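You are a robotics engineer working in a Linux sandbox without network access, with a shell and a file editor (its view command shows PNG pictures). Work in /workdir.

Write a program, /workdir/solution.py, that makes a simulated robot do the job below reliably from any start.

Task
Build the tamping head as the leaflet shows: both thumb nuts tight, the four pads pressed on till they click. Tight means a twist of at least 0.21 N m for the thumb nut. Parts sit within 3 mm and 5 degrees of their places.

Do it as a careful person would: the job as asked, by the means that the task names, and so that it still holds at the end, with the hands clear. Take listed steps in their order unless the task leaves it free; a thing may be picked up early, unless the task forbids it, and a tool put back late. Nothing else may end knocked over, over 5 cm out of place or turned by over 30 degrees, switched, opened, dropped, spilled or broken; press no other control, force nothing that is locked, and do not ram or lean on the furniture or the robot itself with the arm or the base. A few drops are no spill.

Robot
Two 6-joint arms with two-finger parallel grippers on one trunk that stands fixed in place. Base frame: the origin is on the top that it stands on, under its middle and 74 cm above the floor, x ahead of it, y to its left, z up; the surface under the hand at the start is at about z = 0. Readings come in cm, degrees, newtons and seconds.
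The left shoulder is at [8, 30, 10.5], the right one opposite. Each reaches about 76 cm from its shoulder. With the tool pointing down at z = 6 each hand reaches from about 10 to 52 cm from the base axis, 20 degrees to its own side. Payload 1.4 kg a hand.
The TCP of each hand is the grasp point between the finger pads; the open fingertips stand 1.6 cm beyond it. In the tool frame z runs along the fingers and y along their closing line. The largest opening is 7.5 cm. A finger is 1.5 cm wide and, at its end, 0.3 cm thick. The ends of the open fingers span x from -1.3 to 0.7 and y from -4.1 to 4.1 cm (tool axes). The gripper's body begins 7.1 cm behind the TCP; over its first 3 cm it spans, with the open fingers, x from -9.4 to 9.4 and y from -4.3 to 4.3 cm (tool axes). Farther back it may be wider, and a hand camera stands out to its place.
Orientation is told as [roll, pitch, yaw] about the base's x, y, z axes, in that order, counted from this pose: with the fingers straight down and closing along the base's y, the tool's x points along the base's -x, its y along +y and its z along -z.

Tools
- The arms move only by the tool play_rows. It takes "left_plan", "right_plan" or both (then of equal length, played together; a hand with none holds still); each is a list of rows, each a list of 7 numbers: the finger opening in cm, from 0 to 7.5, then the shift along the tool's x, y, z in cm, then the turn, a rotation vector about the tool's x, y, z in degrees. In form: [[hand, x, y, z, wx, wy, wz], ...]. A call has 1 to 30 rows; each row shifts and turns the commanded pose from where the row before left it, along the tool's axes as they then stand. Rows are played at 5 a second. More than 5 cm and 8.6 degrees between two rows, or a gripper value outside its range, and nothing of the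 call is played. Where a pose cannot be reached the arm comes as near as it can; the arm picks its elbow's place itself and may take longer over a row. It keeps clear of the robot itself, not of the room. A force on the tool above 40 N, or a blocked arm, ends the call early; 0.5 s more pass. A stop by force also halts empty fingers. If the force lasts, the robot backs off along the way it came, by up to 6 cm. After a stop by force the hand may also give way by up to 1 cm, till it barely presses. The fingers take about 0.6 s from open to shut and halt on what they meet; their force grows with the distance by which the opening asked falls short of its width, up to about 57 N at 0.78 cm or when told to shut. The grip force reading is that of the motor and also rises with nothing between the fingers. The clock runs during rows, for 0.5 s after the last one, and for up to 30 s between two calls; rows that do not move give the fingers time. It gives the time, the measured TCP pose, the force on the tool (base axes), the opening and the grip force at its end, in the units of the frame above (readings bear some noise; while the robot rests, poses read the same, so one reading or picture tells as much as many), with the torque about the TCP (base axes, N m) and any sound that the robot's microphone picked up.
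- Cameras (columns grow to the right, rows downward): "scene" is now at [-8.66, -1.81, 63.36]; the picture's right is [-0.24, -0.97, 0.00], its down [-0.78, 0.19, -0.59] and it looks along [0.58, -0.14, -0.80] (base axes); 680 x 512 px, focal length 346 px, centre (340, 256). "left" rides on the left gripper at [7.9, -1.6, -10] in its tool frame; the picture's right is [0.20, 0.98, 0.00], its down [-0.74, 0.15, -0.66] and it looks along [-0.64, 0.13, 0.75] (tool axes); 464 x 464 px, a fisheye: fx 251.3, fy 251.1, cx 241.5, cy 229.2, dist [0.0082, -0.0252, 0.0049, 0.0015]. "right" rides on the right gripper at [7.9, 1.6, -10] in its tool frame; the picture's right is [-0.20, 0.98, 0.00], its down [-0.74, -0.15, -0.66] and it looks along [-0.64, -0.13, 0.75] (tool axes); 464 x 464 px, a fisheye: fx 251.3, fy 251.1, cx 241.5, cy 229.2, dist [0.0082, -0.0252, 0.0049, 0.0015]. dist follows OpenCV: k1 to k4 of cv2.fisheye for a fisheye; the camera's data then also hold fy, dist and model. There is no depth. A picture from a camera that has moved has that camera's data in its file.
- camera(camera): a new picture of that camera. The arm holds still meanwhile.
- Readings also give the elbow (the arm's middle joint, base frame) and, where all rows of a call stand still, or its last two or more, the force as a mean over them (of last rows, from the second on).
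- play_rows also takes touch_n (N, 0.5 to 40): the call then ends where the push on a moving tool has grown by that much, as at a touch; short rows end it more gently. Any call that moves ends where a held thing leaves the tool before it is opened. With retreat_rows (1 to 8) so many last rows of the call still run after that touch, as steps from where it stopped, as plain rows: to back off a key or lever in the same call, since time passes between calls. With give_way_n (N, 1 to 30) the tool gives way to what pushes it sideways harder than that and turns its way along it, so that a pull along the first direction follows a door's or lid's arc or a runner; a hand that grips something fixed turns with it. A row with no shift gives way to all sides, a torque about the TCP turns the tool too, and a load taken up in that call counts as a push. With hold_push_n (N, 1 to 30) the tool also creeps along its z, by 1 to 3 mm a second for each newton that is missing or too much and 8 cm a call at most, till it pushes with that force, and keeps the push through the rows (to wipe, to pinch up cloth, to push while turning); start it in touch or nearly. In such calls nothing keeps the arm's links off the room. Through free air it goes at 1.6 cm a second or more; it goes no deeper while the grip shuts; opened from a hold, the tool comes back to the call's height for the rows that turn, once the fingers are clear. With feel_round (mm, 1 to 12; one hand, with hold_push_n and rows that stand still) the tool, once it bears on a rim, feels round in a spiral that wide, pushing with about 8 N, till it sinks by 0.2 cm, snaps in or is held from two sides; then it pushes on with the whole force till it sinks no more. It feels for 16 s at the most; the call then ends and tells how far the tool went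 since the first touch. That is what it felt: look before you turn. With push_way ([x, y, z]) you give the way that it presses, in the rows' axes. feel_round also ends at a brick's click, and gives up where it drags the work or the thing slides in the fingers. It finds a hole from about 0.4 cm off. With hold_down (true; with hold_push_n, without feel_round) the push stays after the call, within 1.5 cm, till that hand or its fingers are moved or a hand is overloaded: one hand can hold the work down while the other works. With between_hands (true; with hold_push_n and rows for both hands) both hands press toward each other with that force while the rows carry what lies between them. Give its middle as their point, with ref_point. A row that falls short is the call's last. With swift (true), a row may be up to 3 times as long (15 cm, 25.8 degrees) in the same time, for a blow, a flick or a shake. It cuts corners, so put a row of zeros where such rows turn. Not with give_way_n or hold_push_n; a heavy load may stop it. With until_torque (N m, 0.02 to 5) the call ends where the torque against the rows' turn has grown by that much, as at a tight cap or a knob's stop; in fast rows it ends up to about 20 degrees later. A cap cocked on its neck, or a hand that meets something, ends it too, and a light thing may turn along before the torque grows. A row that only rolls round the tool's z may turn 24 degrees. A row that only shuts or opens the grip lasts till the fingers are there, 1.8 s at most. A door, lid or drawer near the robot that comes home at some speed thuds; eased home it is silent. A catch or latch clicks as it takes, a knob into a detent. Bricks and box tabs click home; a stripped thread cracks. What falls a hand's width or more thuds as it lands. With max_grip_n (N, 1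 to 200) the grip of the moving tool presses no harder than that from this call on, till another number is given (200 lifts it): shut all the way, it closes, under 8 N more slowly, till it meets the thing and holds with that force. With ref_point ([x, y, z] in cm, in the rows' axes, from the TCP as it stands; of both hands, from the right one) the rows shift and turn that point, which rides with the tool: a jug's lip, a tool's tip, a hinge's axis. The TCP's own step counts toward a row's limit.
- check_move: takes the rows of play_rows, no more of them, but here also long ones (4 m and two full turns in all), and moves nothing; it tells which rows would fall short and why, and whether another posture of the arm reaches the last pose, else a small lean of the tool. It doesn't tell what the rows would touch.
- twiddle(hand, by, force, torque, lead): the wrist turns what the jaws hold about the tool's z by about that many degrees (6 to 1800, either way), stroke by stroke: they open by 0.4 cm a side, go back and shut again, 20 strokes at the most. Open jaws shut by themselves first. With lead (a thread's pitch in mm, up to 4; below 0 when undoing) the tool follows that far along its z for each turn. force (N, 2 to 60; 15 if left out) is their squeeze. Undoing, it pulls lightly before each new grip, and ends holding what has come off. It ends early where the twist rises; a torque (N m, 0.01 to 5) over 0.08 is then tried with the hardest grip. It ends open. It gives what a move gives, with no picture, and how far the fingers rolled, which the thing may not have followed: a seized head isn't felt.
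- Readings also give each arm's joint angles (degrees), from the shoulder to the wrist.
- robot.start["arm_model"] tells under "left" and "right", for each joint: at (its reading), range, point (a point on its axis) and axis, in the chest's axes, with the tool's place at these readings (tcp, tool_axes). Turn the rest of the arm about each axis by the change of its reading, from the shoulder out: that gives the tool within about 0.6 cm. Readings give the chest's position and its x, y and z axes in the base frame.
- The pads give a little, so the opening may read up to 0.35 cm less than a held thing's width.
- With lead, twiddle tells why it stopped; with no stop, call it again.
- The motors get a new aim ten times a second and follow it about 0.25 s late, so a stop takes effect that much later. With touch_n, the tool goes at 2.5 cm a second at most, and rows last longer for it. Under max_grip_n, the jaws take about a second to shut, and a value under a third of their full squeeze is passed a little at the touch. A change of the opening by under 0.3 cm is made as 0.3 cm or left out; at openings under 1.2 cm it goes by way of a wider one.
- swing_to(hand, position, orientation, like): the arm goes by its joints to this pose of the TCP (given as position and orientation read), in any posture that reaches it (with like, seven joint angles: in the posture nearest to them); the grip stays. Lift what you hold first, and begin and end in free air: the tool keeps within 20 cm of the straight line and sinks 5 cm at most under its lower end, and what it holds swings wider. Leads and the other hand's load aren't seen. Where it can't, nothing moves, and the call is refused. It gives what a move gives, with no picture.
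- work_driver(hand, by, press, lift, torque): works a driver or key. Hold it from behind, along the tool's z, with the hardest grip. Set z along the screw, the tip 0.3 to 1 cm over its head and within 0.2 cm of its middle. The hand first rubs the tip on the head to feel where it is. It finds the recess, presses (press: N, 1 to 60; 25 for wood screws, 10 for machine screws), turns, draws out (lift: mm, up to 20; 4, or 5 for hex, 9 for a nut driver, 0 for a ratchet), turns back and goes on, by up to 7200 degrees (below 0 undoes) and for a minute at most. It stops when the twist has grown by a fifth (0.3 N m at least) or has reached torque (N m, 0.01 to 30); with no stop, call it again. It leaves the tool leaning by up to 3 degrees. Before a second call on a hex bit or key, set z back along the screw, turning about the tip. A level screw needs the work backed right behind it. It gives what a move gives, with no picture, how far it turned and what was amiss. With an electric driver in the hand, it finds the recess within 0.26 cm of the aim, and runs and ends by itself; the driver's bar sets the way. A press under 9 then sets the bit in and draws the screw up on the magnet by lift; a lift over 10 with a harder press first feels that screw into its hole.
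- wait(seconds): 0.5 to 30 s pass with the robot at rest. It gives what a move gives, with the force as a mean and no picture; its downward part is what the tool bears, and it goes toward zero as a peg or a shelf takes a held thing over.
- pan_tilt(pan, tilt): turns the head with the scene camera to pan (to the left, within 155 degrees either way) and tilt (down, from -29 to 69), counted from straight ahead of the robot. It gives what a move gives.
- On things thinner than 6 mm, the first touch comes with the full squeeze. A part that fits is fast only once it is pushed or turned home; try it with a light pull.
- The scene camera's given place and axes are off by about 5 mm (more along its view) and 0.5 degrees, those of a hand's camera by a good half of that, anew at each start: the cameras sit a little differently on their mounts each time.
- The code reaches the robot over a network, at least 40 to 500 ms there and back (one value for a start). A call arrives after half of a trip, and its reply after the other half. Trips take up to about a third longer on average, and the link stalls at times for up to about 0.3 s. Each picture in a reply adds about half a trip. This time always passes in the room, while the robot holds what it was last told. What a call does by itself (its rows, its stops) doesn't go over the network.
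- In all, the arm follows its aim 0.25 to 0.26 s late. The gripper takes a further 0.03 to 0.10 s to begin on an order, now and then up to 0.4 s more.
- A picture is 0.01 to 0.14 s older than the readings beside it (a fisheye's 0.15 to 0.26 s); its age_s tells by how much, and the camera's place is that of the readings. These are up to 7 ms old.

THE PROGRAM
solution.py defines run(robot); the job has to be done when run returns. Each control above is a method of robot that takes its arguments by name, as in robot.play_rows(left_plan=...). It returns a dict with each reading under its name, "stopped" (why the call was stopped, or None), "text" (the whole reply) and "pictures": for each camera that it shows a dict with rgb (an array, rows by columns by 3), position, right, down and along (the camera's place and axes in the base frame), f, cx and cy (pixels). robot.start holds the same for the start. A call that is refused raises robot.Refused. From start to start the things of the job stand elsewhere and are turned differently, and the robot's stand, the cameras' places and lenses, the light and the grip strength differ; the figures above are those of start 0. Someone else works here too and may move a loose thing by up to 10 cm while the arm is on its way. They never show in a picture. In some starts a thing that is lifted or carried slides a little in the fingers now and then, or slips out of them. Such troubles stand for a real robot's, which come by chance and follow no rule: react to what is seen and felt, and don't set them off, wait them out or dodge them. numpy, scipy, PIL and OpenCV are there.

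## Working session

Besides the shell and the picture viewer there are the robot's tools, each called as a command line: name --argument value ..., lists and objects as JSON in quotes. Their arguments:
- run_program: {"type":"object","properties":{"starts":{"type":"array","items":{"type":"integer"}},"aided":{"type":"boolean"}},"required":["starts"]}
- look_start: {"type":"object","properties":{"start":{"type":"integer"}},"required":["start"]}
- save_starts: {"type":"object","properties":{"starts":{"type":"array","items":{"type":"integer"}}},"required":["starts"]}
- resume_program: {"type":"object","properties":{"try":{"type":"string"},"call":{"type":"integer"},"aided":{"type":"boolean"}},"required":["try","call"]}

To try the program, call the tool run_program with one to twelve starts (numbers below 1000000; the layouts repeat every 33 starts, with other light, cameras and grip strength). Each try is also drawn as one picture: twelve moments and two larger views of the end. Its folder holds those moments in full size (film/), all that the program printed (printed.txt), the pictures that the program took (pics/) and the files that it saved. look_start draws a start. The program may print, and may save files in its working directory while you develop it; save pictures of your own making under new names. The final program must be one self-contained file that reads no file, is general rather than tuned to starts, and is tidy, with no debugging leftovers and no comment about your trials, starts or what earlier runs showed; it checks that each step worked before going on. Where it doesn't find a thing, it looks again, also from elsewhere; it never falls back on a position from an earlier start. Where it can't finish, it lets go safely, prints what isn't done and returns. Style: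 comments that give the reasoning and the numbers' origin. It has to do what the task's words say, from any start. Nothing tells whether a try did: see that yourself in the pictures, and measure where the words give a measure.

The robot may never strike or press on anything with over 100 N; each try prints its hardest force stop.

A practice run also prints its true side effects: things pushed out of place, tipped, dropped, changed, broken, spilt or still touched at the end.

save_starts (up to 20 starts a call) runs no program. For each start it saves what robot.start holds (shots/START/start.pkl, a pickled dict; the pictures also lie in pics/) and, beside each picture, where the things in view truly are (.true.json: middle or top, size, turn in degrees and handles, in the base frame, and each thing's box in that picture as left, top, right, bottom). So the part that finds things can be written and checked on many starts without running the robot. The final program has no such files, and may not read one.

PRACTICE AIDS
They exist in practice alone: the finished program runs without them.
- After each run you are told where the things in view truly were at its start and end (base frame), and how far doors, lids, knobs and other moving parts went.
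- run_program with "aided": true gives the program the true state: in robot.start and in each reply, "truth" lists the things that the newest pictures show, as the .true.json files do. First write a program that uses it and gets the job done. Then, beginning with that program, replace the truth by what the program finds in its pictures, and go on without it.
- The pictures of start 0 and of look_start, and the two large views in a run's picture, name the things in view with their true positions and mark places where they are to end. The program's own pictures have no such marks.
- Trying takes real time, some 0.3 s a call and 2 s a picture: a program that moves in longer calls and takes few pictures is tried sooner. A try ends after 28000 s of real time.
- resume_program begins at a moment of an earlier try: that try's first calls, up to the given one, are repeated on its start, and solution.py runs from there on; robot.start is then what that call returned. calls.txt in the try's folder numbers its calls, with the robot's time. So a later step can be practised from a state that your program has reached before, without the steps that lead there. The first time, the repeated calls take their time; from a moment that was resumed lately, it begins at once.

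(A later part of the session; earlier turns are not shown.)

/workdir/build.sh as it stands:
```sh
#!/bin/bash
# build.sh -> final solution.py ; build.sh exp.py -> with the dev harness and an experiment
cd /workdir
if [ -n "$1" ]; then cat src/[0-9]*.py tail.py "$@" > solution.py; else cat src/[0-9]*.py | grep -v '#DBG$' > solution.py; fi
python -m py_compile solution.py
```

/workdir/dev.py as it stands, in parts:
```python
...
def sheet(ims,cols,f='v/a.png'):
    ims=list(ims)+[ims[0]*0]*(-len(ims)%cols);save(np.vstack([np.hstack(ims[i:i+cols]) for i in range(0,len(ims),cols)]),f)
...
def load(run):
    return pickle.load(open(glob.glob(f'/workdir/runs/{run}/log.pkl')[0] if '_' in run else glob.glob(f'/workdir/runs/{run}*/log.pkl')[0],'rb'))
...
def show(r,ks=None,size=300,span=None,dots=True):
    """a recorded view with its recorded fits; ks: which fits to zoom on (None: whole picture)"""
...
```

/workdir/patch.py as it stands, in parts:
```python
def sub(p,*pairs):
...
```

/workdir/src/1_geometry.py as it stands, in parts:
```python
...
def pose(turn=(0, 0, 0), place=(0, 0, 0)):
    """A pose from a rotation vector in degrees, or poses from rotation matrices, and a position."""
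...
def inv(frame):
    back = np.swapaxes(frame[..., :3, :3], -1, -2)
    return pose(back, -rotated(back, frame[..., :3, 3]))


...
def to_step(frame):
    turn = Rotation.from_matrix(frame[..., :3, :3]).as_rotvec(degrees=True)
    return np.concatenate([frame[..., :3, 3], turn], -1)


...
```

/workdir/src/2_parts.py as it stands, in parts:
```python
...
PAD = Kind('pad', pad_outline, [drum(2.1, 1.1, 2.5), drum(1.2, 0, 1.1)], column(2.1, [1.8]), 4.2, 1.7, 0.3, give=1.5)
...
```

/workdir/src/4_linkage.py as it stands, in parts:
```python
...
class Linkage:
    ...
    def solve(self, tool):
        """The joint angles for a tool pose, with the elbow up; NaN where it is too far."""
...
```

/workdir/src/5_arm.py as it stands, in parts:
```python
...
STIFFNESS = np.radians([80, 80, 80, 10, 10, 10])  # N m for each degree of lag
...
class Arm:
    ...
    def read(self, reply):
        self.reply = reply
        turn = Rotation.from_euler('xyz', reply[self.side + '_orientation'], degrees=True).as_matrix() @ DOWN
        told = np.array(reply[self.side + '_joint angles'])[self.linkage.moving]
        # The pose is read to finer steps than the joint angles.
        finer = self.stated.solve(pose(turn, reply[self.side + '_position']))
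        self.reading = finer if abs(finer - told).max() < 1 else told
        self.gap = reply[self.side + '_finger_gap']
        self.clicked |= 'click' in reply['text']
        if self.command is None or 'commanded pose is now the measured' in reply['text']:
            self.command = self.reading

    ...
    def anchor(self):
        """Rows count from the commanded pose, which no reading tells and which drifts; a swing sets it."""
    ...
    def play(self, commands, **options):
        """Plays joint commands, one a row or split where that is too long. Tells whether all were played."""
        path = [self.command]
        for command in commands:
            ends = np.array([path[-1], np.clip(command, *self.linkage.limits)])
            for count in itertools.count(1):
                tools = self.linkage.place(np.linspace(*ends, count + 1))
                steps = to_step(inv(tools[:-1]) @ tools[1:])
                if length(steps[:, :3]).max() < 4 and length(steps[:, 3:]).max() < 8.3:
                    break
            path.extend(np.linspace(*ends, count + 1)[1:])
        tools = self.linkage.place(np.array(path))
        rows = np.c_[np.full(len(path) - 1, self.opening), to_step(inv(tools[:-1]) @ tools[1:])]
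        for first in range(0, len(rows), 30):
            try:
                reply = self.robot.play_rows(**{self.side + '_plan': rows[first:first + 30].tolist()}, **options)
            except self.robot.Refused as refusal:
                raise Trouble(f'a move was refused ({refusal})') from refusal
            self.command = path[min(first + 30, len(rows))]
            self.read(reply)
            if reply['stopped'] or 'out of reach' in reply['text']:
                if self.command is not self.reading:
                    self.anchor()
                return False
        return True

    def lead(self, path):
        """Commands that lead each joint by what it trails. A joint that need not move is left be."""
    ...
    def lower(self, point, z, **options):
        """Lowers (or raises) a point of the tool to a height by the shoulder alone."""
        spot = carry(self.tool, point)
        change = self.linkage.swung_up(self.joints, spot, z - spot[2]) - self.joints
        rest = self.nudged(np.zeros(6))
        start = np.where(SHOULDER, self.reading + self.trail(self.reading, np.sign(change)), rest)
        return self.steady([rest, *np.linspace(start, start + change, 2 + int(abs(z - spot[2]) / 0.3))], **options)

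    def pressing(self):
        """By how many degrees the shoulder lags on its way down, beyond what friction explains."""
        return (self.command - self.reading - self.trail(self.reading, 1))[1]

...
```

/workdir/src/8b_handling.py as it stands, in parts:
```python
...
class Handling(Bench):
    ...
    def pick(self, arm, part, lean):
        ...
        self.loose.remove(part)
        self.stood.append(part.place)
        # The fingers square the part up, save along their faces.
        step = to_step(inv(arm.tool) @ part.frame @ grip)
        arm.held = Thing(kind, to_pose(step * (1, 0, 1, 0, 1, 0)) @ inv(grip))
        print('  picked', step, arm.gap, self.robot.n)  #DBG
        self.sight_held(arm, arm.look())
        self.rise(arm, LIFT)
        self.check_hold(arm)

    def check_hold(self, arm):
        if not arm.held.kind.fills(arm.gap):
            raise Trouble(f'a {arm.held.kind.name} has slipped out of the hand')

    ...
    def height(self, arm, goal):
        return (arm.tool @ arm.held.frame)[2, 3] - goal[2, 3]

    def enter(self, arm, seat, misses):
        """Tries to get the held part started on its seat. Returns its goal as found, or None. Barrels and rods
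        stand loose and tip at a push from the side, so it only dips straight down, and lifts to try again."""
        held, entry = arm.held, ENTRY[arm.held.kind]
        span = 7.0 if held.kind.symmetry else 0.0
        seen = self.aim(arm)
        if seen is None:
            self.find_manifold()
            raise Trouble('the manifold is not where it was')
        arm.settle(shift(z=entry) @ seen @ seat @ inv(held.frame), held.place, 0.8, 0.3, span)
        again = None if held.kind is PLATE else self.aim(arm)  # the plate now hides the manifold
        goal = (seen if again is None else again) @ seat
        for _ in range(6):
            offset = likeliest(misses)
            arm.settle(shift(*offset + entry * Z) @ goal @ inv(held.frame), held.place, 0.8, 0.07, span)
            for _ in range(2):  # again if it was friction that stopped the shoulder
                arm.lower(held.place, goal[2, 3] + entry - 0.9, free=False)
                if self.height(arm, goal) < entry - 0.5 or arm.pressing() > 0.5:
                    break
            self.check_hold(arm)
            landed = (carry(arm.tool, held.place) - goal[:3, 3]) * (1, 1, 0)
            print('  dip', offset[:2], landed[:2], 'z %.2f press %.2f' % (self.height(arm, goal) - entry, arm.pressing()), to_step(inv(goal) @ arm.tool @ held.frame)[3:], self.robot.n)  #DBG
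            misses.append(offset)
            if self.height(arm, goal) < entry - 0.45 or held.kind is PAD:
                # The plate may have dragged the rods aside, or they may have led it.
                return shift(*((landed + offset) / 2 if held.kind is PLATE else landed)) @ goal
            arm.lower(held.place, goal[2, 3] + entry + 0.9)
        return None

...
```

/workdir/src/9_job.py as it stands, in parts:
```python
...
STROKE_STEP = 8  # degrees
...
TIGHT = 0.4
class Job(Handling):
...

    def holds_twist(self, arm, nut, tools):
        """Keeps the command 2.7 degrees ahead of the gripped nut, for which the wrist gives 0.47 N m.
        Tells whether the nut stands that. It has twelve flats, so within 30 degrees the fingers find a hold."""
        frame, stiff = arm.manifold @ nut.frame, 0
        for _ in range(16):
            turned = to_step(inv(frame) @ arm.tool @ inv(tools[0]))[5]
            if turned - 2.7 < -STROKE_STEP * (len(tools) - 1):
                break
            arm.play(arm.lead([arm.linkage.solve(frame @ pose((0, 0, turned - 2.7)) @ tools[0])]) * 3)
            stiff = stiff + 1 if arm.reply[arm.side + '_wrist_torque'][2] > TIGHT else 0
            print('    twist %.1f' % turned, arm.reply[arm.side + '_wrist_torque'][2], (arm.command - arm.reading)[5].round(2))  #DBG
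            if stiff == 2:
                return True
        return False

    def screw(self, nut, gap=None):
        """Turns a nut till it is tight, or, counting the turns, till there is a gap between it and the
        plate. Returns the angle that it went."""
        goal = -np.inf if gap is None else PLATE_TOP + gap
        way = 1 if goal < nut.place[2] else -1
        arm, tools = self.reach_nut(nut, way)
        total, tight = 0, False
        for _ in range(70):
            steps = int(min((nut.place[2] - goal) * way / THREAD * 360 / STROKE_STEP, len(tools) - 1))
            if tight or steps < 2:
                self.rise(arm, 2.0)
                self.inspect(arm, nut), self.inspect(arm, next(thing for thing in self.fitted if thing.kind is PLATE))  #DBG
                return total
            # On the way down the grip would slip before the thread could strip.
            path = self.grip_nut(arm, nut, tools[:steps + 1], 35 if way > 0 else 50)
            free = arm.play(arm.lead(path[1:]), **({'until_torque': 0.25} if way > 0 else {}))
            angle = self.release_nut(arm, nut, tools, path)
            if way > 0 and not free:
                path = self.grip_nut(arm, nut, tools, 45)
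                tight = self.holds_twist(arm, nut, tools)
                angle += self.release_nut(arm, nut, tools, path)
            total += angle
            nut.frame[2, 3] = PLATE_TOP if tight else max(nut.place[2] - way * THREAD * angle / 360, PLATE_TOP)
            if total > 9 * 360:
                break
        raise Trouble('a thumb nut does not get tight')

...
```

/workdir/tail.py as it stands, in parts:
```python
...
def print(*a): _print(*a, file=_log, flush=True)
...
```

```bash
cd /workdir && cat src/3_sight.py src/3b_spot.py
```

```text
# ---------------------------------------------------------------------------- pictures

MAT_GREEN = 94  # the mat's green in a well exposed picture
EDGE_NOISE = 0.9  # px; well above the scatter, as neighbouring samples share their errors


def deviations(*sizes):
    return np.diag(np.square(sizes))


class View:
    """A picture with its lens, its brightness evened out by that of the green mat."""

    def __init__(self, picture):
        self.frame = pose(squared_up([picture['right'], picture['down'], picture['along']]), picture['position'])
        self.focal = np.array([picture['f'], picture.get('fy', picture['f'])])
        self.centre = np.array([picture['cx'], picture['cy']]) - 0.5
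        self.fisheye = picture.get('dist')
        self.blockers = []  # solids in the base frame that may stand in the way
        image = np.asarray(picture['rgb'], np.float32)
        red, green, blue = cv2.split(cv2.blur(image, (5, 5)) + 1)
        mat = (green > red + 10) & (green > 1.12 * red) & (green > 0.95 * blue)
        self.image = image * float(np.clip(MAT_GREEN / np.median(green[mat]), 0.8, 1.35)) if mat.sum() > 500 else image

    def bend(self, angle):
        square, k = angle ** 2, self.fisheye
        return 1 + square * (k[0] + square * (k[1] + square * (k[2] + square * k[3])))

    def pixels(self, points):
        """Pixels of points in the base frame."""
        local = carry(inv(self.frame), points)
        if self.fisheye is None:
            return local[..., :2] / np.maximum(local[..., 2:], 1e-3) * self.focal + self.centre
        off = length(local[..., :2]) + 1e-9
        angle = np.arctan2(off, local[..., 2])
        scale = angle * self.bend(np.minimum(angle, 1.3)) / off
        return local[..., :2] * scale[..., None] * self.focal + self.centre

    def on_level(self, pixels, z):
        """Where the rays of these pixels meet the height z (far away if they never do)."""
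        flat = (np.asarray(pixels, float) - self.centre) / self.focal
        forward = np.ones(flat.shape[:-1])
        if self.fisheye is not None:
            angle = off = length(flat) + 1e-9
            for _ in range(6):
                angle = off / self.bend(angle)
            flat, forward = flat * (np.sin(angle) / off)[..., None], np.cos(angle)
        ray = np.concatenate([flat, forward[..., None]], -1) @ self.frame[:3, :3].T
        return self.eye + ray * (z - self.eye[2]) / np.minimum(ray[..., 2:], -1e-3)

    @property
    def eye(self):
        return self.frame[:3, 3]

    def shows(self, points, border=4):
        pixels = self.pixels(points)
        inside = ((pixels > border) & (pixels < np.array(self.image.shape[1::-1]) - border)).all(-1)
        if self.fisheye is not None:  # the lens's image circle ends 62 degrees off its axis
            inside &= length(pixels - self.centre) < 268 - border
        return inside & ~hidden(self.blockers, self.eye, points)

    def colours(self, pixels):
        """Colours at an array of pixels (two or more leading axes); NaN outside the picture."""
        grid = np.asarray(pixels, np.float32).reshape(-1, pixels.shape[-2], 2)
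        found = cv2.remap(self.image, grid[..., 0], grid[..., 1], cv2.INTER_LINEAR, borderValue=[np.nan] * 4)
        return found.reshape(pixels.shape[:-1] + (3,))

    def visible(self, frame, outline):
        edges = outline(carry(inv(frame), self.eye))
        return edges[self.shows(carry(frame, edges[:, :3]))]

    def drawn(self, frame, edges):
        """The pixels of an outline's samples, and their outward normals in the picture."""
        pixels = self.pixels(carry(frame, edges[:, :3]))
        along = self.pixels(carry(frame, edges[:, :3] + 0.01 * edges[:, 3:6])) - pixels
        out = self.pixels(carry(frame, edges[:, :3] + 0.01 * edges[:, 6:9])) - pixels
        normals = along[:, ::-1] * (1, -1) / (length(along)[:, None] + 1e-12)
        return pixels, normals * np.sign((normals * out).sum(1))[:, None]

    def rates(self, frame, points):
        """How the pixels of points move with a step of their frame: points x 2 x 6."""
        pixels = self.pixels(carry(frame, points))
        return np.stack([(self.pixels(carry(frame @ to_pose(step), points)) - pixels) / 1e-3
                         for step in np.eye(6) * 1e-3], -1)

    def edges_near(self, pixels, normals, colours, reach):
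        """For each sample the edge of its colour within reach: its pixel and its strength."""
        steps = np.arange(-reach - 1.5, reach + 1.51, 0.5)
        across = pixels[:, None] + steps[:, None] * normals[:, None]
        aside = (normals[:, ::-1] * (0.8, -0.8))[:, None]
        profile = sum(self.colours(across + k * aside) for k in (-1, 0, 1)) / 3
        change = np.nan_to_num(profile[:, :-4] - profile[:, 4:])
        drop = (change * colours[:, None]).sum(-1)
        steps, each = steps[2:-2], np.arange(len(pixels))
        peaks = drop[:, 1:-1] * (drop[:, 1:-1] >= drop[:, :-2]) * (drop[:, 1:-1] > drop[:, 2:])
        best = np.argmax(peaks * np.exp(-0.5 * (steps[1:-1] / reach) ** 2), 1) + 1
        before, top, after = (drop[each, best + k] for k in (-1, 0, 1))
        offset = steps[best] + np.clip(0.25 * (before - after) / np.minimum(before - 2 * top + after, -1e-6), -0.5, 0.5)
        return pixels + offset[:, None] * normals, peaks[each, best - 1]

    def search(self, frame, outline, spread):
        """Coarse to fine, the pose whose outline meets the most edges. spread is the covariance
        of the step, in its own frame, that takes frame to the true pose."""
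        root, reach, strayed = np.linalg.cholesky(spread), np.inf, np.zeros(6)
        while reach > 2.3:
            edges = self.visible(frame, outline)
            if len(edges) < 8:
                break
            edges = edges[np.linspace(0, len(edges) - 1, min(len(edges), 120)).astype(int)]
            pixels, normals = self.drawn(frame, edges)
            rates = self.rates(frame, edges[:, :3]) @ root
            squares, axes = np.linalg.eigh(np.einsum('npk,npl->kl', rates, rates) / len(edges))
            sizes = np.sqrt(np.maximum(squares, 1e-9))  # px for one deviation along each axis
            widths = np.minimum(3 * sizes, reach)
            gauge = 1.5  # half the px between tries, widened till there are few enough of them
            while np.prod(2 * np.round(widths / gauge / 2) + 1) > 15000:
                gauge *= 1.1
            counts = np.round(widths / gauge / 2)
            grid = np.meshgrid(*(np.arange(-n, n + 1) * 2 * gauge / size for n, size in zip(counts, sizes)))
            steps = np.stack(grid, -1).reshape(-1, 6) @ axes.T
            moved = pixels + (steps @ rates.reshape(-1, 6).T).reshape(len(steps), -1, 2)
            change = self.colours(moved - 1.3 * gauge * normals) - self.colours(moved + 1.3 * gauge * normals)
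            score = np.clip(np.nan_to_num(np.einsum('snc,nc->sn', change, edges[:, 9:])), -1, 2.5).mean(1)
            best = steps[np.argmax(score - 0.012 * ((strayed + steps) ** 2).sum(1))]
            frame, strayed, reach = frame @ to_pose(root @ best), strayed + best, min(reach / 2, 3 * gauge) * (gauge > 1.5)
        return frame

    def find(self, expected, outline, spread):
        return self.fit(expected, outline, spread, self.search(expected, outline, spread), (6, 4, 3, 2, 2))

    def fit(self, expected, outline, spread, start=None, reaches=(4, 3, 2, 2)):
        """Fits an outline to the picture's edges, held towards expected by spread."""
        prior = np.linalg.inv(spread)
        frame = expected if start is None else start
        edges = self.visible(frame, outline)
        if len(edges) < 8:
            return Fit(expected, spread, 0, 0.0)
        for reach in reaches:
            pixels, normals = self.drawn(frame, edges)
            found, strength = self.edges_near(pixels, normals, edges[:, 9:], reach)
            rates = np.einsum('npk,np->nk', self.rates(frame, edges[:, :3]), normals)
            for power in (1, 1, 2, 2):
                miss = ((found - self.pixels(carry(frame, edges[:, :3]))) * normals).sum(1)
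                weight = np.clip(strength - 0.7, 0, 1) / (1 + (miss / (0.35 * reach)) ** 2) ** power / EDGE_NOISE ** 2
                knowledge = prior + rates.T @ (rates * weight[:, None])
                pull = rates.T @ (weight * miss) - prior @ to_step(inv(expected) @ frame)
                frame = frame @ to_pose(np.linalg.solve(knowledge, pull))
        met = (strength > 1) & (abs(miss) < 1)
        return Fit(frame, np.linalg.inv(knowledge), met.sum(), met.mean())


class Fit:
    """A fitted pose, its covariance, and how many (and what share) of the samples met an edge."""

    def __init__(self, frame, covariance, count, share):
        self.frame, self.covariance, self.count, self.share = frame, covariance, count, share

    def good(self, share=0.5, count=15):
        return bool(self.share >= share and self.count >= count)



# ---------------------------------------------------------------------------- spotting things

CELL = 0.5  # cm; the grid of places that are tried


def hues(image):
    """How much each pixel is of each hue, from 0 to 1. The mat's sheen adds white that changes
    with the way of looking, so the hues are told by differences between the channels."""
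    red, green, blue = cv2.split(cv2.GaussianBlur(image, (0, 0), 0.6))

    def all_of(*margins):
        return np.clip(np.minimum.reduce(margins) / 8 + 0.5, 0, 1)

    return {'mat': all_of(green - red - 7, green - 1.08 * red, green - blue + 5, 165 - green),
            'blue': all_of(blue - green - 6, blue - red - 20, blue - 2 * red + 10),
            'brass': all_of(green - blue - 22, green - 1.4 * blue, red - green + 2, 1.45 * green - red),
            'red': all_of(red - green - 6, red - 1.15 * green),
            'light': all_of(red - 95, red - 0.86 * green, blue - 0.72 * red),
            'paper': all_of(red - 85, red - 0.92 * green, 1.6 * blue - red),
            'print': np.clip((cv2.blur(green, (9, 9)) - green) / 10, 0, 1),
            'white': all_of(red - 150, red - 0.9 * green, blue - 0.8 * red),
            'black': all_of(52 - green, 56 - blue, red + blue - 2 * green + 12),
            'card': all_of(red - 1.06 * green, red - blue - 25, red - 1.3 * blue)}


def patch(half_x, half_y, z, y=0.0):
    return box(np.arange(-half_x, half_x + 0.01, CELL), np.arange(-half_y, half_y + 0.01, CELL) + y, [z])


def disc(radius, z, hole=0.0):
    points = patch(5, 5, z)
    return points[(length(points[:, :2]) <= radius) & (length(points[:, :2]) >= hole)]


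def ends(x, half_y, z):
    return box((-x - CELL, -x, x, x + CELL), np.arange(-half_y, half_y + 0.01, CELL), [z])


def sides(half_x, y, z):
    return box(np.arange(-half_x, half_x + 0.01, CELL), (-y, y), [z])


# What tells a thing: a hue, level points in its frame, and the share of them that has that hue.
# The mat all round tells the parts from their drawings on the leaflet and from the robot.
CUES = {
    LEAFLET: [('paper', patch(20, 0, 1, 0.5), 0.9), ('paper', patch(20, 0, 12, 6.6), 0.6),
              ('paper', patch(20, 0, 22, 12.5), 0.6), ('print', patch(19, 4, 8, 4.3), 0.12),
              ('mat', patch(21, 0, 0, -1), 0.75), ('mat', ends(22.5, 1.5, 1) + Y, 0.7)],
    CARTON: [('card', patch(7.5, 5, 8), 0.9)],
    MANIFOLD: [('light', patch(15, 2.5, DECK), 0.9), ('mat', sides(15, 5, 1.5), 0.7), ('mat', ends(17, 2, 1.5), 0.6)],
    PLATE: [('black', sides(15, 1.5, 1.2), 0.9), ('mat', sides(15, 3.5, 0.6), 0.8), ('mat', ends(16.5, 1.5, 0.6), 0.7),
            ('brass', np.vstack([disc(1.05, 1.2, 0.6) + (x, 0, 0) for x in PORTS]), 0.3)],
    HOLDER: [('black', patch(9, 1.5, 1.6), 0.9), ('mat', sides(9, 3.5, 0.8), 0.8), ('mat', ends(10.5, 1.5, 0.8), 0.8)],
    PAD: [('white', disc(1.8, 2.5), 0.95), ('mat', disc(3.4, 1.8, 2.8), 0.75)],
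    BARREL: [('blue', disc(1.5, 0.7), 0.7), ('blue', disc(1.5, 4.5), 0.7), ('mat', disc(3.1, 0, 2.5), 0.55),
             ('mat', disc(3.1, 5, 2.5), 0.4)],
    NUT: [('brass', disc(1.3, 1.6, 0.4), 0.8), ('mat', disc(2.8, 1.2, 2.2), 0.75)],
    ROD: [('red', disc(1.5, 0.7, 0.9), 0.2), ('light', disc(1.1, 1.5), 0.45), ('mat', disc(2.8, 0.8, 2.2), 0.7),
          ('light', disc(0.6, 7.5), 0.4)],
}


def spot(view, kinds, middle, reach):
    """Things of these kinds within reach of a place, each with a score of up to about 1, the best first."""
    steps = np.arange(-reach, reach, CELL)
    grid = np.stack(np.meshgrid(middle[0] + steps, middle[1] + steps, 0, indexing='ij'), -1)[:, :, 0]
    shades, found = hues(view.image), []
    rows, columns = view.image.shape[:2]
    coarse = np.stack(np.meshgrid(np.arange(1.5, columns, 4), np.arange(1.5, rows, 4)), -1)
    covered = hidden(view.blockers, view.eye, view.on_level(coarse.reshape(-1, 2), 0)).reshape(coarse.shape[:2])
    covered = cv2.resize(covered.astype(np.uint8), (columns, rows), interpolation=cv2.INTER_NEAREST) > 0
    for hue, shade in shades.items():  # what is hidden may well be mat, and counts half for the rest
        shade[covered] = 1 if hue == 'mat' else shade[covered] / 2

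    def from_above(hue, z):
        pixels = view.pixels(grid + (0, 0, z)).astype(np.float32)
        return cv2.remap(shades[hue], pixels[..., 0], pixels[..., 1], cv2.INTER_LINEAR)

    for kind in kinds:
        maps = [from_above(hue, points[0, 2]) for hue, points, _ in CUES[kind]]
        yaws = np.arange(0, kind.symmetry, 4) if kind.symmetry else [0]
        scores = np.ones((len(yaws), len(steps), len(steps)), np.float32)
        for score, yaw in zip(scores, yaws):
            for shade, (_, points, share) in zip(maps, CUES[kind]):
                cells = np.round(points @ turns(Z, yaw).T / CELL).astype(int)[:, :2]
                half = abs(cells).max(0)
                kernel = np.zeros(2 * half + 1, np.float32)
                np.add.at(kernel, tuple((cells + half).T), 1 / len(cells) / share)
                met = cv2.filter2D(shade, -1, kernel, borderType=cv2.BORDER_CONSTANT)
                score *= np.interp(met, (0.4, 1, 1.5), (0, 1, 1.05))
        best = scores.max(0)
        for i, j in np.argwhere((best > 0.3) & (best == cv2.dilate(best, np.ones((9, 9))))):
            found.append((best[i, j], Thing(kind, pose((0, 0, yaws[scores[:, i, j].argmax()]), grid[i, j]))))
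    return sorted(found, key=lambda entry: -entry[0])


def clash(one, other):
    """Whether two things stand in each other's place."""
    if one.kind is other.kind and length(one.place - other.place) < 3.5:  # parts stand 5 cm apart or more
        return True
    return any(solid.distance(b.place + Z / 2) < 1 for a, b in ((one, other), (other, one)) for solid in a.solids())
```

```bash
cd /workdir && cat src/4_linkage.py
```

```text
# ---------------------------------------------------------------------------- the arm's build

SHOULDER = np.array([0, 1, 0, 0, 0, 0])
PITCH = np.array([0, 1, 1, 1, 0, 0])


class Linkage:
    """One arm's kinematics: a swivel, three parallel pitch joints, a sideways tilt and a roll.
    Every method takes one posture or an array of them."""

    def __init__(self, start, side):
        model = start['arm_model'][side]
        chest = pose(squared_up(start['chest axes']), start['chest position'])
        self.moving = [i for i, (low, high) in enumerate(model['range']) if high > low]
        self.rest = np.array(model['at'])[self.moving]
        self.low, self.high = np.array(model['range'])[self.moving].T
        self.limits = self.low + 0.2, self.high - 0.2
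        self.points = carry(chest, np.array(model['point'])[self.moving])
        self.axes = unit(np.array(model['axis'])[self.moving] @ chest[:3, :3].T)
        self.tool = chest @ pose(squared_up(model['tool_axes']), model['tcp'])
        self.straight = self.rest[2] - angle_about(self.axes[1], *np.diff(self.points[1:4], axis=0))  # the elbow
        # The axes of the last two joints meet in the wrist.
        self.wrist = self.points[5] + self.axes[5] * ((self.points[4] - self.points[5]) @ self.axes[5])

    def moved(self, frame):
        """The same arm, moved as a whole."""
        other = copy.copy(self)
        other.points, other.wrist = carry(frame, self.points), carry(frame, self.wrist)
        other.axes, other.tool = self.axes @ frame[:3, :3].T, frame @ self.tool
        return other

    def link(self, joint, angles):
        turn = turns(self.axes[joint], angles)
        return pose(turn, self.points[joint] - turn @ self.points[joint])

    def links(self, joints):
        """How each link is moved from where the model has it."""
        angles = np.moveaxis(joints - self.rest, -1, 0)
        return list(itertools.accumulate((self.link(i, angles[i]) for i in range(6)), np.matmul))

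    def place(self, joints):
        return self.links(joints)[-1] @ self.tool

    def hinges(self, joints):
        """A point on each joint's axis, and the axes."""
        links = np.stack(self.links(joints), -3)
        return rotated(links[..., :3, :3], self.points) + links[..., :3, 3], rotated(links[..., :3, :3], self.axes)

    def levers(self, joints, point):
        """The cm that a point riding with the tool moves for a radian of each joint."""
        points, axes = self.hinges(joints)
        return np.cross(axes, point[..., None, :] - points)

    def loads(self, joints):
        """The weight's torque on each joint (N m), taking some 10 N at the elbow, the wrist and the hand."""
        points, axes = self.hinges(joints)
        hand = (self.place(joints) @ shift(-3.5, 0, -8))[..., :3, 3]
        total = 0
        for last, weight, point in ((1, 11, points[..., 2, :]), (2, 9, points[..., 3, :]), (5, 11, hand)):
            sink = -np.cross(axes, point[..., None, :] - points)[..., 2] / 100
            total = total + weight * sink * (np.arange(6) <= last)
        return total

    def swivel_to(self, point):
        """The first joint's angle that turns the arm towards a point."""
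        return self.rest[0] + angle_about(self.axes[0], np.cross(self.axes[1], Z), point - self.points[0])

    def solve(self, tool):
        """The joint angles for a tool pose, with the elbow up; NaN where it is too far."""
        pitch, (shoulder, elbow, knuckle) = self.axes[1], self.points[1:4]
        moved = tool @ inv(self.tool)
        wrist = rotated(moved[..., :3, :3], self.wrist) + moved[..., :3, 3]
        swivel = self.swivel_to(wrist) - self.rest[0]
        moved = self.link(0, -swivel) @ moved
        wrist = rotated(moved[..., :3, :3], self.wrist) + moved[..., :3, 3]
        pointing = rotated(moved[..., :3, :3], self.axes[5])
        at_rest = angle_about(self.axes[4], pitch, self.axes[5])
        tilt = np.sign(at_rest) * np.degrees(np.arccos(np.clip(pointing @ pitch, -1, 1))) - at_rest
        total = angle_about(pitch, turns(self.axes[4], tilt) @ self.axes[5], pointing)
        reach = wrist + turns(pitch, total) @ (knuckle - self.wrist) - shoulder
        upper, fore = elbow - shoulder, knuckle - elbow
        cosine = (length(reach) ** 2 - upper @ upper - fore @ fore) / (2 * length(upper) * length(fore))
        bend = np.degrees(np.arccos(np.where(abs(cosine) <= 1, cosine, np.nan))) - angle_about(pitch, upper, fore)
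        lift = angle_about(pitch, upper + turns(pitch, bend) @ fore, reach)
        unrolled = turns(pitch, total) @ turns(self.axes[4], tilt)
        roll = angle_about(pointing, unrolled @ self.tool[:3, 0], moved[..., :3, :3] @ self.tool[:3, 0])
        joints = self.rest + np.stack([swivel, lift, bend, total - lift - bend, tilt, roll], -1)
        middle = (self.low + self.high) / 2
        return middle + wrap(joints - middle)

    def swung_up(self, joints, point, height):
        """A posture turned at the shoulder alone, so that a point riding with the tool rises by height."""
        return joints + SHOULDER * np.degrees(height / self.levers(joints, point)[..., 1, 2:])

    def above(self, tool, height):
        """The joint angles for the pose straight above a tool pose; at full stretch, swung up from it."""
        joints = self.solve(shift(z=height) @ tool)
        stretched = ~(joints[..., 2] > self.straight + 15)
        if stretched.any():
            joints[stretched] = self.swung_up(self.solve(tool[stretched]), tool[stretched][:, :3, 3], height)
        return joints

    def leeway(self, joints):
        """Degrees to the nearest end of a joint's range. A straight elbow and a tool that points
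        sideways are singular, so those ranges count as shorter."""
        low = np.maximum(self.low + (0, 0, 0, 0, 25, 0), np.where(np.arange(6) == 2, self.straight + 4, -np.inf))
        spare = np.minimum(joints - low, self.high - joints - (0, 0, 0, 0, 25, 0))
        return np.nan_to_num(spare.min(-1), nan=-90)


# A finger by its depth along the tool's z: its back edge (x) and its thickness. It is cranked
# and pointed; its front edge is straight.
FINGER = np.array([(1.65, -0.4, 0.3), (0.9, -0.9, 0.4), (0.1, -1.6, 0.6), (-0.9, -2.4, 0.9), (-1.9, -3.2, 1.2),
                   (-3.0, -4.0, 1.6), (-4.3, -5.2, 2.3), (-5.8, -6.5, 2.8)])
FINGER_FRONT = 0.7
PINCH = np.array([-0.1, 0.0, 0.9])  # the middle of the fingertips' faces
PALM = Solid(box((-9.4, 0.7), (-6, 6), (-20, -5.8)))


def finger_solids(opening):
    return [Solid([(x, side * (opening / 2 + y), z) for z, back, thick in rows
                   for x in (back, FINGER_FRONT) for y in (0, thick)])
            for side in (1, -1) for rows in (FINGER[:4] + np.outer([1, 0, 0, 0], (0.2, 0, 0)), FINGER[3:])]


def hand_balls(opening, eye):
    """The hand as balls (x, y, z, radius) in the tool's frame. Each finger widens into its carriage."""
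    rows = [*FINGER[:6], (-4.4, -6.4, 2.1), (-6.0, -9.0, 2.5), (-7.3, -9.7, 2.7)]
    fingers = [(x, side * (opening + thick) / 2, z, thick / 2 + 0.05) for z, back, thick in rows for side in (1, -1)
               for x in np.linspace(back + thick / 2, FINGER_FRONT - thick / 4, 2 + int(-back / max(thick, 0.8)))]
    rails = np.c_[box((-7.6, -5.1, -2.6, -0.1), (-2.5, 0, 2.5), [-8.8]), np.full(12, 2.0)]
    motor = [(-4.4, 0, z, 3.5) for z in (-12.0, -15.0, -17.5)]
    camera = [(*eye + (0.5, 0, -0.9), 1.6), (2.2, eye[1] / 3, -11.5, 1.0), (5.2, eye[1] * 2 / 3, -11.3, 1.0)]
    return np.vstack([fingers, rails, motor, camera])


# The upper arm, the forearm and the wrist as balls: after which joint, how far on to the next, radius.
LIMBS = [(1, 0.5, 5), (1, 0.75, 5), (1, 1, 6), (2, 0.25, 5), (2, 0.5, 4.5), (2, 0.75, 4.5), (2, 1, 4.5), (3, 1, 3.5)]
ARM_BALLS = len(LIMBS) + 1


def arm_balls(linkage, joints):
    """The limbs, and the motor that stands out from the wrist."""
    points, axes = linkage.hinges(joints)
    centres = [points[..., i, :] * (1 - share) + points[..., i + 1, :] * share for i, share, _ in LIMBS]
    outward = np.sign((linkage.points[4] - linkage.wrist) @ linkage.axes[4])
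    centres.append(points[..., 4, :] + 2.3 * outward * axes[..., 4, :])
    return np.stack(centres, -2), np.r_[np.array(LIMBS)[:, 2], 3.7]
```

```bash
cd /workdir && grep -B6 -A3 "slipped out" runs/032_start13/log.txt -h | cut -c1-250; cat > t.py <<'E'
from dev import *
L=load('036_start14')
for n,k,kw,r in L['calls']:
    if 55<=n<=60 and k!='camera': print(n,k,len(kw.get('right_plan',[])),r['time'],r['right_position'],r['right_finger_gap'],r['stopped'],r.get('heard'),[l for l in r['text'].split('\n') if l.split(':')[0] not in r])
V=[r for r in L['views'] if 50<r['n']<260 and (r['n']<60 or r['n'] in (121,133,182,194,205,216,228,238,243))]
print([r['n'] for r in V])
sheet([show(r,None,400,dots=False) for r in V][:12],4)
E
python t.py; for f in runs/03[26]*/log.txt; do awk -v f=$f '/held \[/{gsub(/[\[\]]/," "); if (($2>0.3||$2<-0.3||$3>0.3||$3<-0.3||$4>0.3||$4<-0.3||$5>5||$5<-5||$6>5||$6<-5)) print f,$0}' $f; done | cut -c1-130 | head -40
```

```text
  sink [ 0.09 -0.01  0.18 -0.03 -0.24  0.04]
  inspect True [ 0.01 -0.02 -0.01  0.16 -0.05  0.  ] 0.85 22
MARK rod2 call 209
plan piston rod 4.8 left [66.8  20.04] 40 0
  picked [-0.05  0.07  0.01 -0.08 -0.09 -0.2 ] 1.09 219
  held [-0.32  0.06  0.12  0.26  0.91 -0.06] 0.88 45
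TROUBLE a piston rod has slipped out of the hand 224 ~~~~~~~~~~~~~~~^^^^^
MARK trouble224 call 224
Trying again, as a piston rod has slipped out of the hand.
TROUBLE no arm can get a piston rod to its place 226 ~~~~~~~~~^^^^^^^^^^^^^
MARK trouble226 call 226
Trying again, as no arm can get a piston rod to its place.
55 play_rows 9 156.4 [44.06, -0.23, 4.54] 5.8 None None []
56 play_rows 6 158.2 [44.08, -0.18, 4.62] 3.02 None None []
58 play_rows 8 160.2 [44.36, -0.08, 8.85] 0.0 stopped in row 6 (right hand): the held thing left the tool; the commanded pose is now the measured one None []
59 play_rows 2 161.3 [44.32, -0.14, 8.78] 0.0 None None []
60 play_rows 2 162.8 [44.32, -0.15, 8.77] 1.5 None None []
[52, 54, 57, 121, 133, 182, 194, 205, 216, 228, 238, 243]
runs/032_start1/log.txt   held  -0.08 -0.06 -0.42 -0.52  0.85  0.02  0.75 9
runs/032_start1/log.txt   held  -0.33 -0.21 -0.35 -1.52  2.64  0.01  0.83 15
runs/032_start10/log.txt   held   0.24  0.08  0.4   0.15 -0.66  0.06  0.94 50
runs/032_start13/log.txt   held  -0.32  0.06  0.12  0.26  0.91 -0.06  0.88 45
runs/032_start17/log.txt   held   0.44  0.31  0.5  -0.81  1.63  0.03  0.76 38
runs/032_start2/log.txt   held   0.21  0.51  0.48  2.34 -0.96  0.01  0.78 39
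runs/032_start2/log.txt   held  -0.14 -0.31  0.41 -1.46  0.67 -0.02  0.92 46
runs/032_start22/log.txt   held  -0.03 -0.18  0.34 -1.    0.25 -0.01  1.00 36
runs/032_start22/log.txt   held  -0.32 -0.3   0.46 -1.58  1.75  0.01  0.88 44
runs/032_start7/log.txt   held  -0.15 -0.15  0.33 -1.14  1.09 -0.04  1.00 35
runs/036_start13/log.txt   held  -0.34  0.07  0.13  0.29  0.9  -0.07  0.86 44
```

View /workdir/v/a.png

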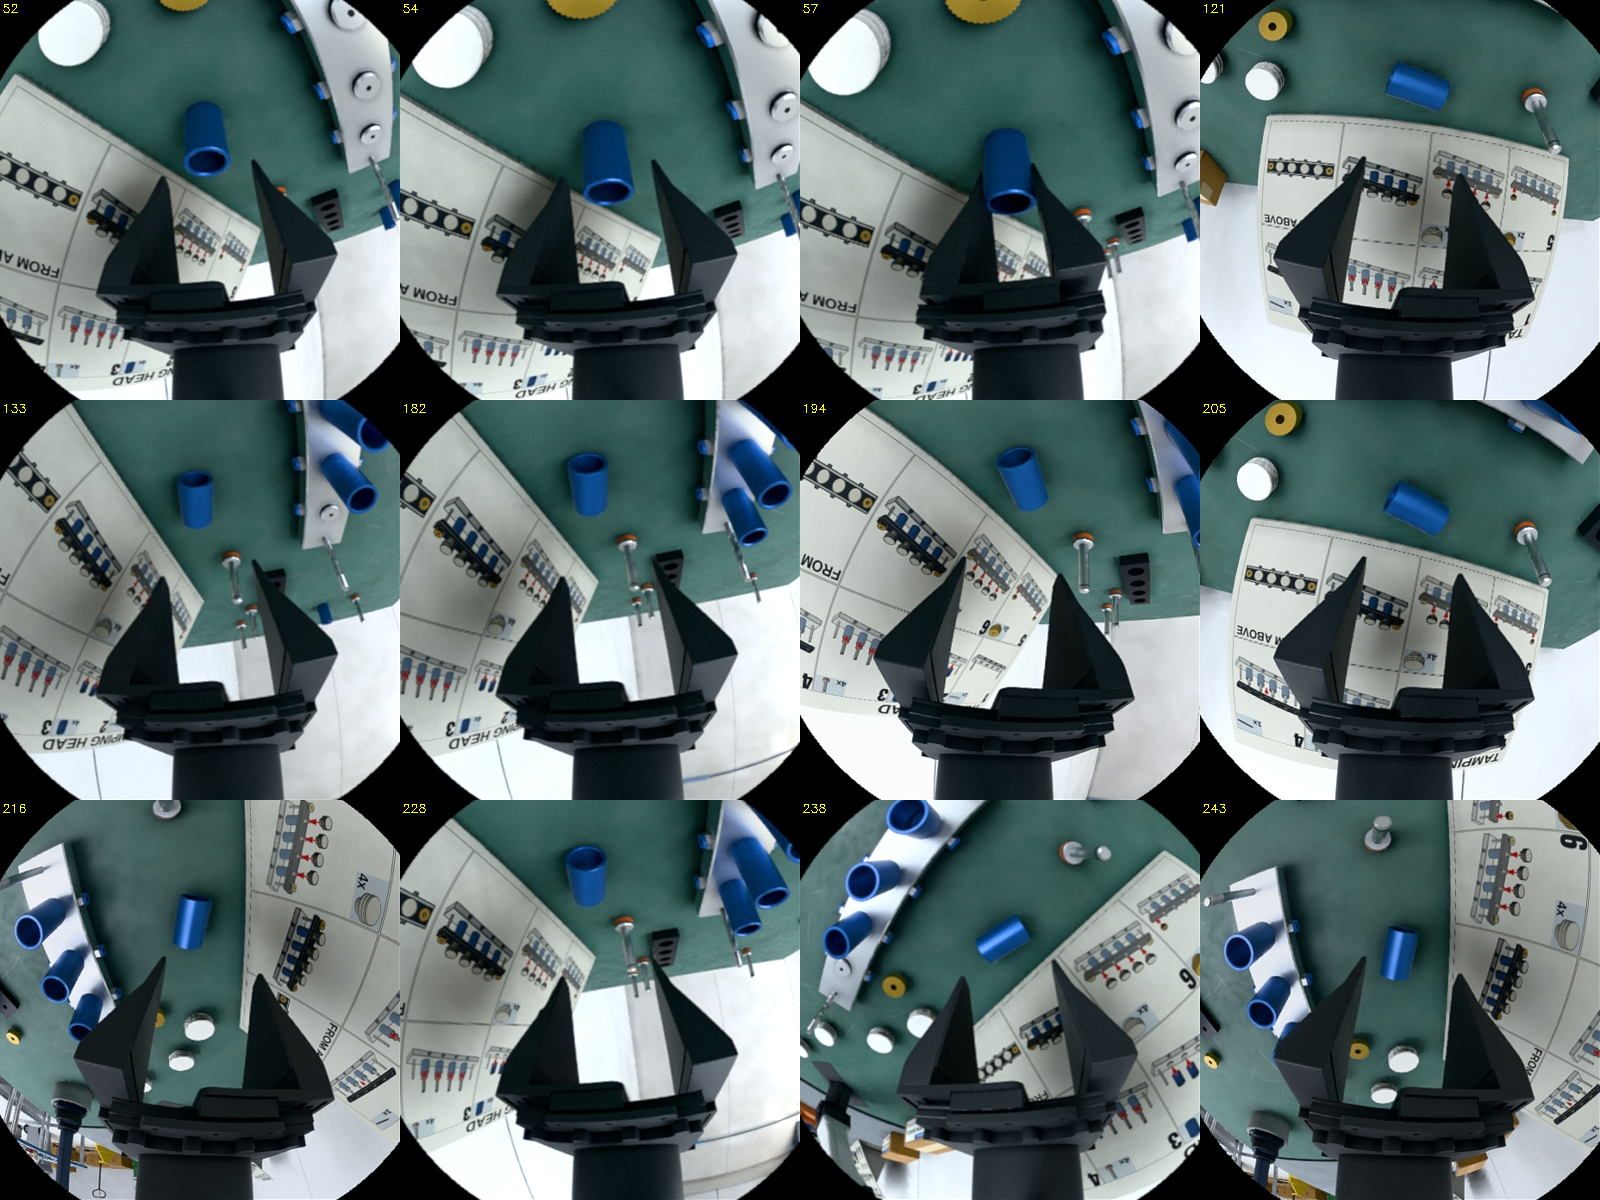

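```bash
cd /workdir
cat > t.py <<'E'
from dev import *
L=load('032_start13')
for n,k,kw,r in L['calls']:
    if 218<=n<=226 and k!='camera': print(n,k,len(kw.get('left_plan',[])),r['time'],r['left_position'],r['left_finger_gap'],r['stopped'],r.get('heard'),[l for l in r['text'].split('\n') if l.split(':')[0] not in r])
E
python t.py; sed -n 270,300p runs/036_start8/calls.txt | cut -c1-200; ls runs/036_start8 runs/036_start8/pics | head -20
```

```text
218 play_rows 10 536.2 [65.63, 20.22, 6.44] 3.82 None None []
219 play_rows 6 538.3 [65.63, 20.22, 6.52] 1.09 None None []
221 play_rows 8 541.3 [66.06, 20.29, 10.85] 0.0 stopped in row 6 (left hand): the held thing left the tool; the commanded pose is now the measured one None []
222 play_rows 30 548.3 [39.39, 6.1, 17.66] 0.0 None None []
223 play_rows 11 551.3 [32.02, 6.78, 15.06] 0.0 None None []
225 play_rows 2 553.0 [32.01, 6.77, 15.05] 0.0 None None []
226 play_rows 2 554.5 [32.03, 6.79, 15.04] 1.48 None None []
270 607.2 s play_rows
271 607.4 s camera
272 609.7 s play_rows
273 609.9 s camera
274 612.8 s play_rows
275 614.7 s play_rows
276 614.9 s camera
277 617.3 s play_rows
278 618.4 s play_rows
279 619.5 s play_rows
280 626.6 s play_rows
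281 629.9 s play_rows
282 631.6 s pan_tilt
283 631.9 s camera
284 634.3 s pan_tilt
285 634.5 s camera
286 637.6 s pan_tilt
287 637.8 s camera
288 645.7 s play_rows
289 647.5 s play_rows
290 647.7 s camera
291 648.8 s swing_to
292 650.9 s play_rows
293 651.1 s camera
294 653.6 s play_rows
295 653.8 s camera
296 656.7 s play_rows
297 659.0 s play_rows
298 660.9 s play_rows
299 661.1 s camera
300 663.6 s play_rows
runs/036_start8:
calls.txt
film
film.png
log.txt
pics
printed.txt
solution.py

runs/036_start8/pics:
000_left.json
000_left.png
000_right.json
000_right.png
000_scene.json
000_scene.png
008_scene.json
008_scene.png
011_scene.json
011_scene.png
```

```bash
cd /workdir && echo "def main(robot): pass" > e_nop.py && ./build.sh e_nop.py && echo built
```

```text
built
```

resume_program --try "036_start1" --call 1 --aided true

```text
start 1: the program ran to its end; ended at 1 s after 0 calls; force stops 0; side effects: none; picture: runs/037_start1/film.png
truly, at the start (base frame, cm): air manifold middle [42.2, -21.4, 5.0], turned 69.0 degrees; cylinder barrel middle [30.8, 16.3, 2.5], turned 105.0 degrees; piston rod middle [23.1, 1.9, 3.8], turned 40.0 degrees; cylinder barrel middle [29.5, -2.6, 2.5], turned -141.0 degrees; piston rod middle [16.1, 8.1, 3.8], turned 131.0 degrees; cylinder barrel middle [59.7, 3.1, 2.5], turned 77.0 degrees; piston rod middle [32.6, 9.4, 3.8], turned -52.0 degrees; cylinder barrel middle [5.0, -7.3, 2.5], turned -25.0 degrees; piston rod middle [34.1, 2.6, 3.8], turned -90.0 degrees; guide plate middle [16.1, -16.1, 0.6], turned -4.0 degrees; tamping pad middle [21.3, -26.4, 1.3], turned 16.0 degrees; tamping pad middle [23.8, -52.9, 1.3], turned 45.0 degrees; tamping pad middle [46.2, -48.7, 1.3], turned 125.0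 degrees; tamping pad middle [37.9, -51.6, 1.3], turned 18.0 degrees; thumb nut middle [27.9, -41.5, 0.9], turned 61.0 degrees; thumb nut middle [39.4, -43.1, 0.9], turned 146.0 degrees
truly, at the end (base frame, cm): air manifold middle [42.2, -21.4, 5.0], turned 69.0 degrees; cylinder barrel middle [30.8, 16.3, 2.5], turned 105.0 degrees; piston rod middle [23.1, 1.9, 3.8], turned 40.0 degrees; cylinder barrel middle [29.5, -2.6, 2.5], turned -141.0 degrees; piston rod middle [16.1, 8.1, 3.8], turned 131.0 degrees; cylinder barrel middle [59.7, 3.1, 2.5], turned 77.0 degrees; piston rod middle [32.6, 9.4, 3.8], turned -52.0 degrees; cylinder barrel middle [5.0, -7.3, 2.5], turned -25.0 degrees; piston rod middle [34.1, 2.6, 3.8], turned -90.0 degrees; guide plate middle [16.1, -16.1, 0.6], turned -4.0 degrees; tamping pad middle [21.3, -26.4, 1.3], turned 16.0 degrees; tamping pad middle [23.8, -52.9, 1.3], turned 45.0 degrees; tamping pad middle [46.2, -48.7, 1.3], turned 125.0 degrees; tamping pad middle [37.9, -51.6, 1.3], turned 18.0 degrees; thumb nut middle [27.9, -41.5, 0.9], turned 61.0 degrees; thumb nut middle [39.4, -43.1, 0.9], turned 146.0 degrees
ok last [] troubles 0 real 0
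```

```bash
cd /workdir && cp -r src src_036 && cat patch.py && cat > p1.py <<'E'
from patch import sub
sub('5_arm.py',
"""        self.clicked |= 'click' in reply['text']
""", """        self.clicked |= any(sound in str(reply.get('heard')) for sound in ('snap', 'click'))
""",
"""                if self.command is not self.reading:
                    self.anchor()
                return False
""", """                self.anchor()  # a stop leaves the command some degrees off what is read
                return False
""")
sub('8b_handling.py',
("""            for _ in range(2):  # again if it was friction""", """            self.check_hold(arm)
            landed"""),
"""            for depth in 0.9, 1.3, 1.8:  # on, if it was friction that stopped the shoulder, or a chamfer
                arm.lower(held.place, goal[2, 3] + entry - depth, free=False)
                sunk = entry - self.height(arm, goal)
                if sunk > 0.5 or (sunk < 0.22 and arm.pressing() > 0.5):
                    break
""",
"if self.height(arm, goal) < entry - 0.45 or held.kind is PAD:", "if sunk > 0.45:")
sub('9_job.py',
("    def holds_twist(", "    def screw("),
'''    def holds_twist(self, arm, nut, tools):
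        """Turns the gripped nut on in small steps, each by what the wrist's twist still lacks.
        Tells whether the nut stands a tight twist twice running."""
        angle, twist, stiff = 0, 0, 0
        for _ in range(14):
            angle += np.clip((TIGHT + 0.06 - twist) / STIFFNESS[5], 0, 2.2)
            if angle > STROKE_STEP * (len(tools) - 1):
                break
            arm.play(arm.lead([arm.linkage.solve(arm.manifold @ nut.frame @ pose((0, 0, -angle)) @ tools[0])]) * 3)
            twist = arm.reply[arm.side + '_wrist_torque'][2]
            print('    twist %.1f' % angle, twist, '%.1f' % to_step(inv(arm.manifold @ nut.frame) @ arm.tool @ inv(tools[0]))[5])  #DBG
            stiff = stiff + 1 if twist > TIGHT else 0
            if stiff == 2:
                return True
        return False

''',
"        total, tight = 0, False\n        for _ in range(70):\n", "        total, stops, tight = 0, 0, False\n        while total < 9 * 360 and stops < 6:\n",
"""            if way > 0 and not free:
""", """            stops += not free or angle == 0
            if way > 0 and not free:
""",
"""            if total > 9 * 360:
                break
""", "")
E
python p1.py && sed -n '/def screw/,/def fasten/p' src/9_job.py && sed -n '/def enter/,/def sink/p' src/8b_handling.py
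```

```text
def sub(p,*pairs):
    p='/workdir/src/'+p;s=open(p).read()
    for a,b in zip(pairs[::2],pairs[1::2]):
        if isinstance(a,tuple):
            i=s.index(a[0]);j=s.index(a[1],i+1) if a[1] else len(s);s=s[:i]+b+s[j:]
        else:
            assert s.count(a)==1,(p,s.count(a),a);s=s.replace(a,b)
    open(p,'w').write(s)
    def screw(self, nut, gap=None):
        """Turns a nut till it is tight, or, counting the turns, till there is a gap between it and the
        plate. Returns the angle that it went."""
        goal = -np.inf if gap is None else PLATE_TOP + gap
        way = 1 if goal < nut.place[2] else -1
        arm, tools = self.reach_nut(nut, way)
        total, stops, tight = 0, 0, False
        while total < 9 * 360 and stops < 6:
            steps = int(min((nut.place[2] - goal) * way / THREAD * 360 / STROKE_STEP, len(tools) - 1))
            if tight or steps < 2:
                self.rise(arm, 2.0)
                self.inspect(arm, nut), self.inspect(arm, next(thing for thing in self.fitted if thing.kind is PLATE))  #DBG
                return total
            # On the way down the grip would slip before the thread could strip.
            path = self.grip_nut(arm, nut, tools[:steps + 1], 35 if way > 0 else 50)
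            free = arm.play(arm.lead(path[1:]), **({'until_torque': 0.25} if way > 0 else {}))
            angle = self.release_nut(arm, nut, tools, path)
            stops += not free or angle == 0
            if way > 0 and not free:
                path = self.grip_nut(arm, nut, tools, 45)
                tight = self.holds_twist(arm, nut, tools)
                angle += self.release_nut(arm, nut, tools, path)
            total += angle
            nut.frame[2, 3] = PLATE_TOP if tight else max(nut.place[2] - way * THREAD * angle / 360, PLATE_TOP)
        raise Trouble('a thumb nut does not get tight')

    def fasten(self):
    def enter(self, arm, seat, misses):
        """Tries to get the held part started on its seat. Returns its goal as found, or None. Barrels and rods
        stand loose and tip at a push from the side, so it only dips straight down, and lifts to try again."""
        held, entry = arm.held, ENTRY[arm.held.kind]
        span = 7.0 if held.kind.symmetry else 0.0
        seen = self.aim(arm)
        if seen is None:
            self.find_manifold()
            raise Trouble('the manifold is not where it was')
        arm.settle(shift(z=entry) @ seen @ seat @ inv(held.frame), held.place, 0.8, 0.3, span)
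        again = None if held.kind is PLATE else self.aim(arm)  # the plate now hides the manifold
        goal = (seen if again is None else again) @ seat
        for _ in range(6):
            offset = likeliest(misses)
            arm.settle(shift(*offset + entry * Z) @ goal @ inv(held.frame), held.place, 0.8, 0.07, span)
            for depth in 0.9, 1.3, 1.8:  # on, if it was friction that stopped the shoulder, or a chamfer
                arm.lower(held.place, goal[2, 3] + entry - depth, free=False)
                sunk = entry - self.height(arm, goal)
                if sunk > 0.5 or (sunk < 0.22 and arm.pressing() > 0.5):
                    break
            self.check_hold(arm)
            landed = (carry(arm.tool, held.place) - goal[:3, 3]) * (1, 1, 0)
            print('  dip', offset[:2], landed[:2], 'z %.2f press %.2f' % (self.height(arm, goal) - entry, arm.pressing()), to_step(inv(goal) @ arm.tool @ held.frame)[3:], self.robot.n)  #DBG
            misses.append(offset)
            if sunk > 0.45:
                # The plate may have dragged the rods aside, or they may have led it.
                return shift(*((landed + offset) / 2 if held.kind is PLATE else landed)) @ goal
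            arm.lower(held.place, goal[2, 3] + entry + 0.9)
        return None

    def sink(self, arm, goal):
```

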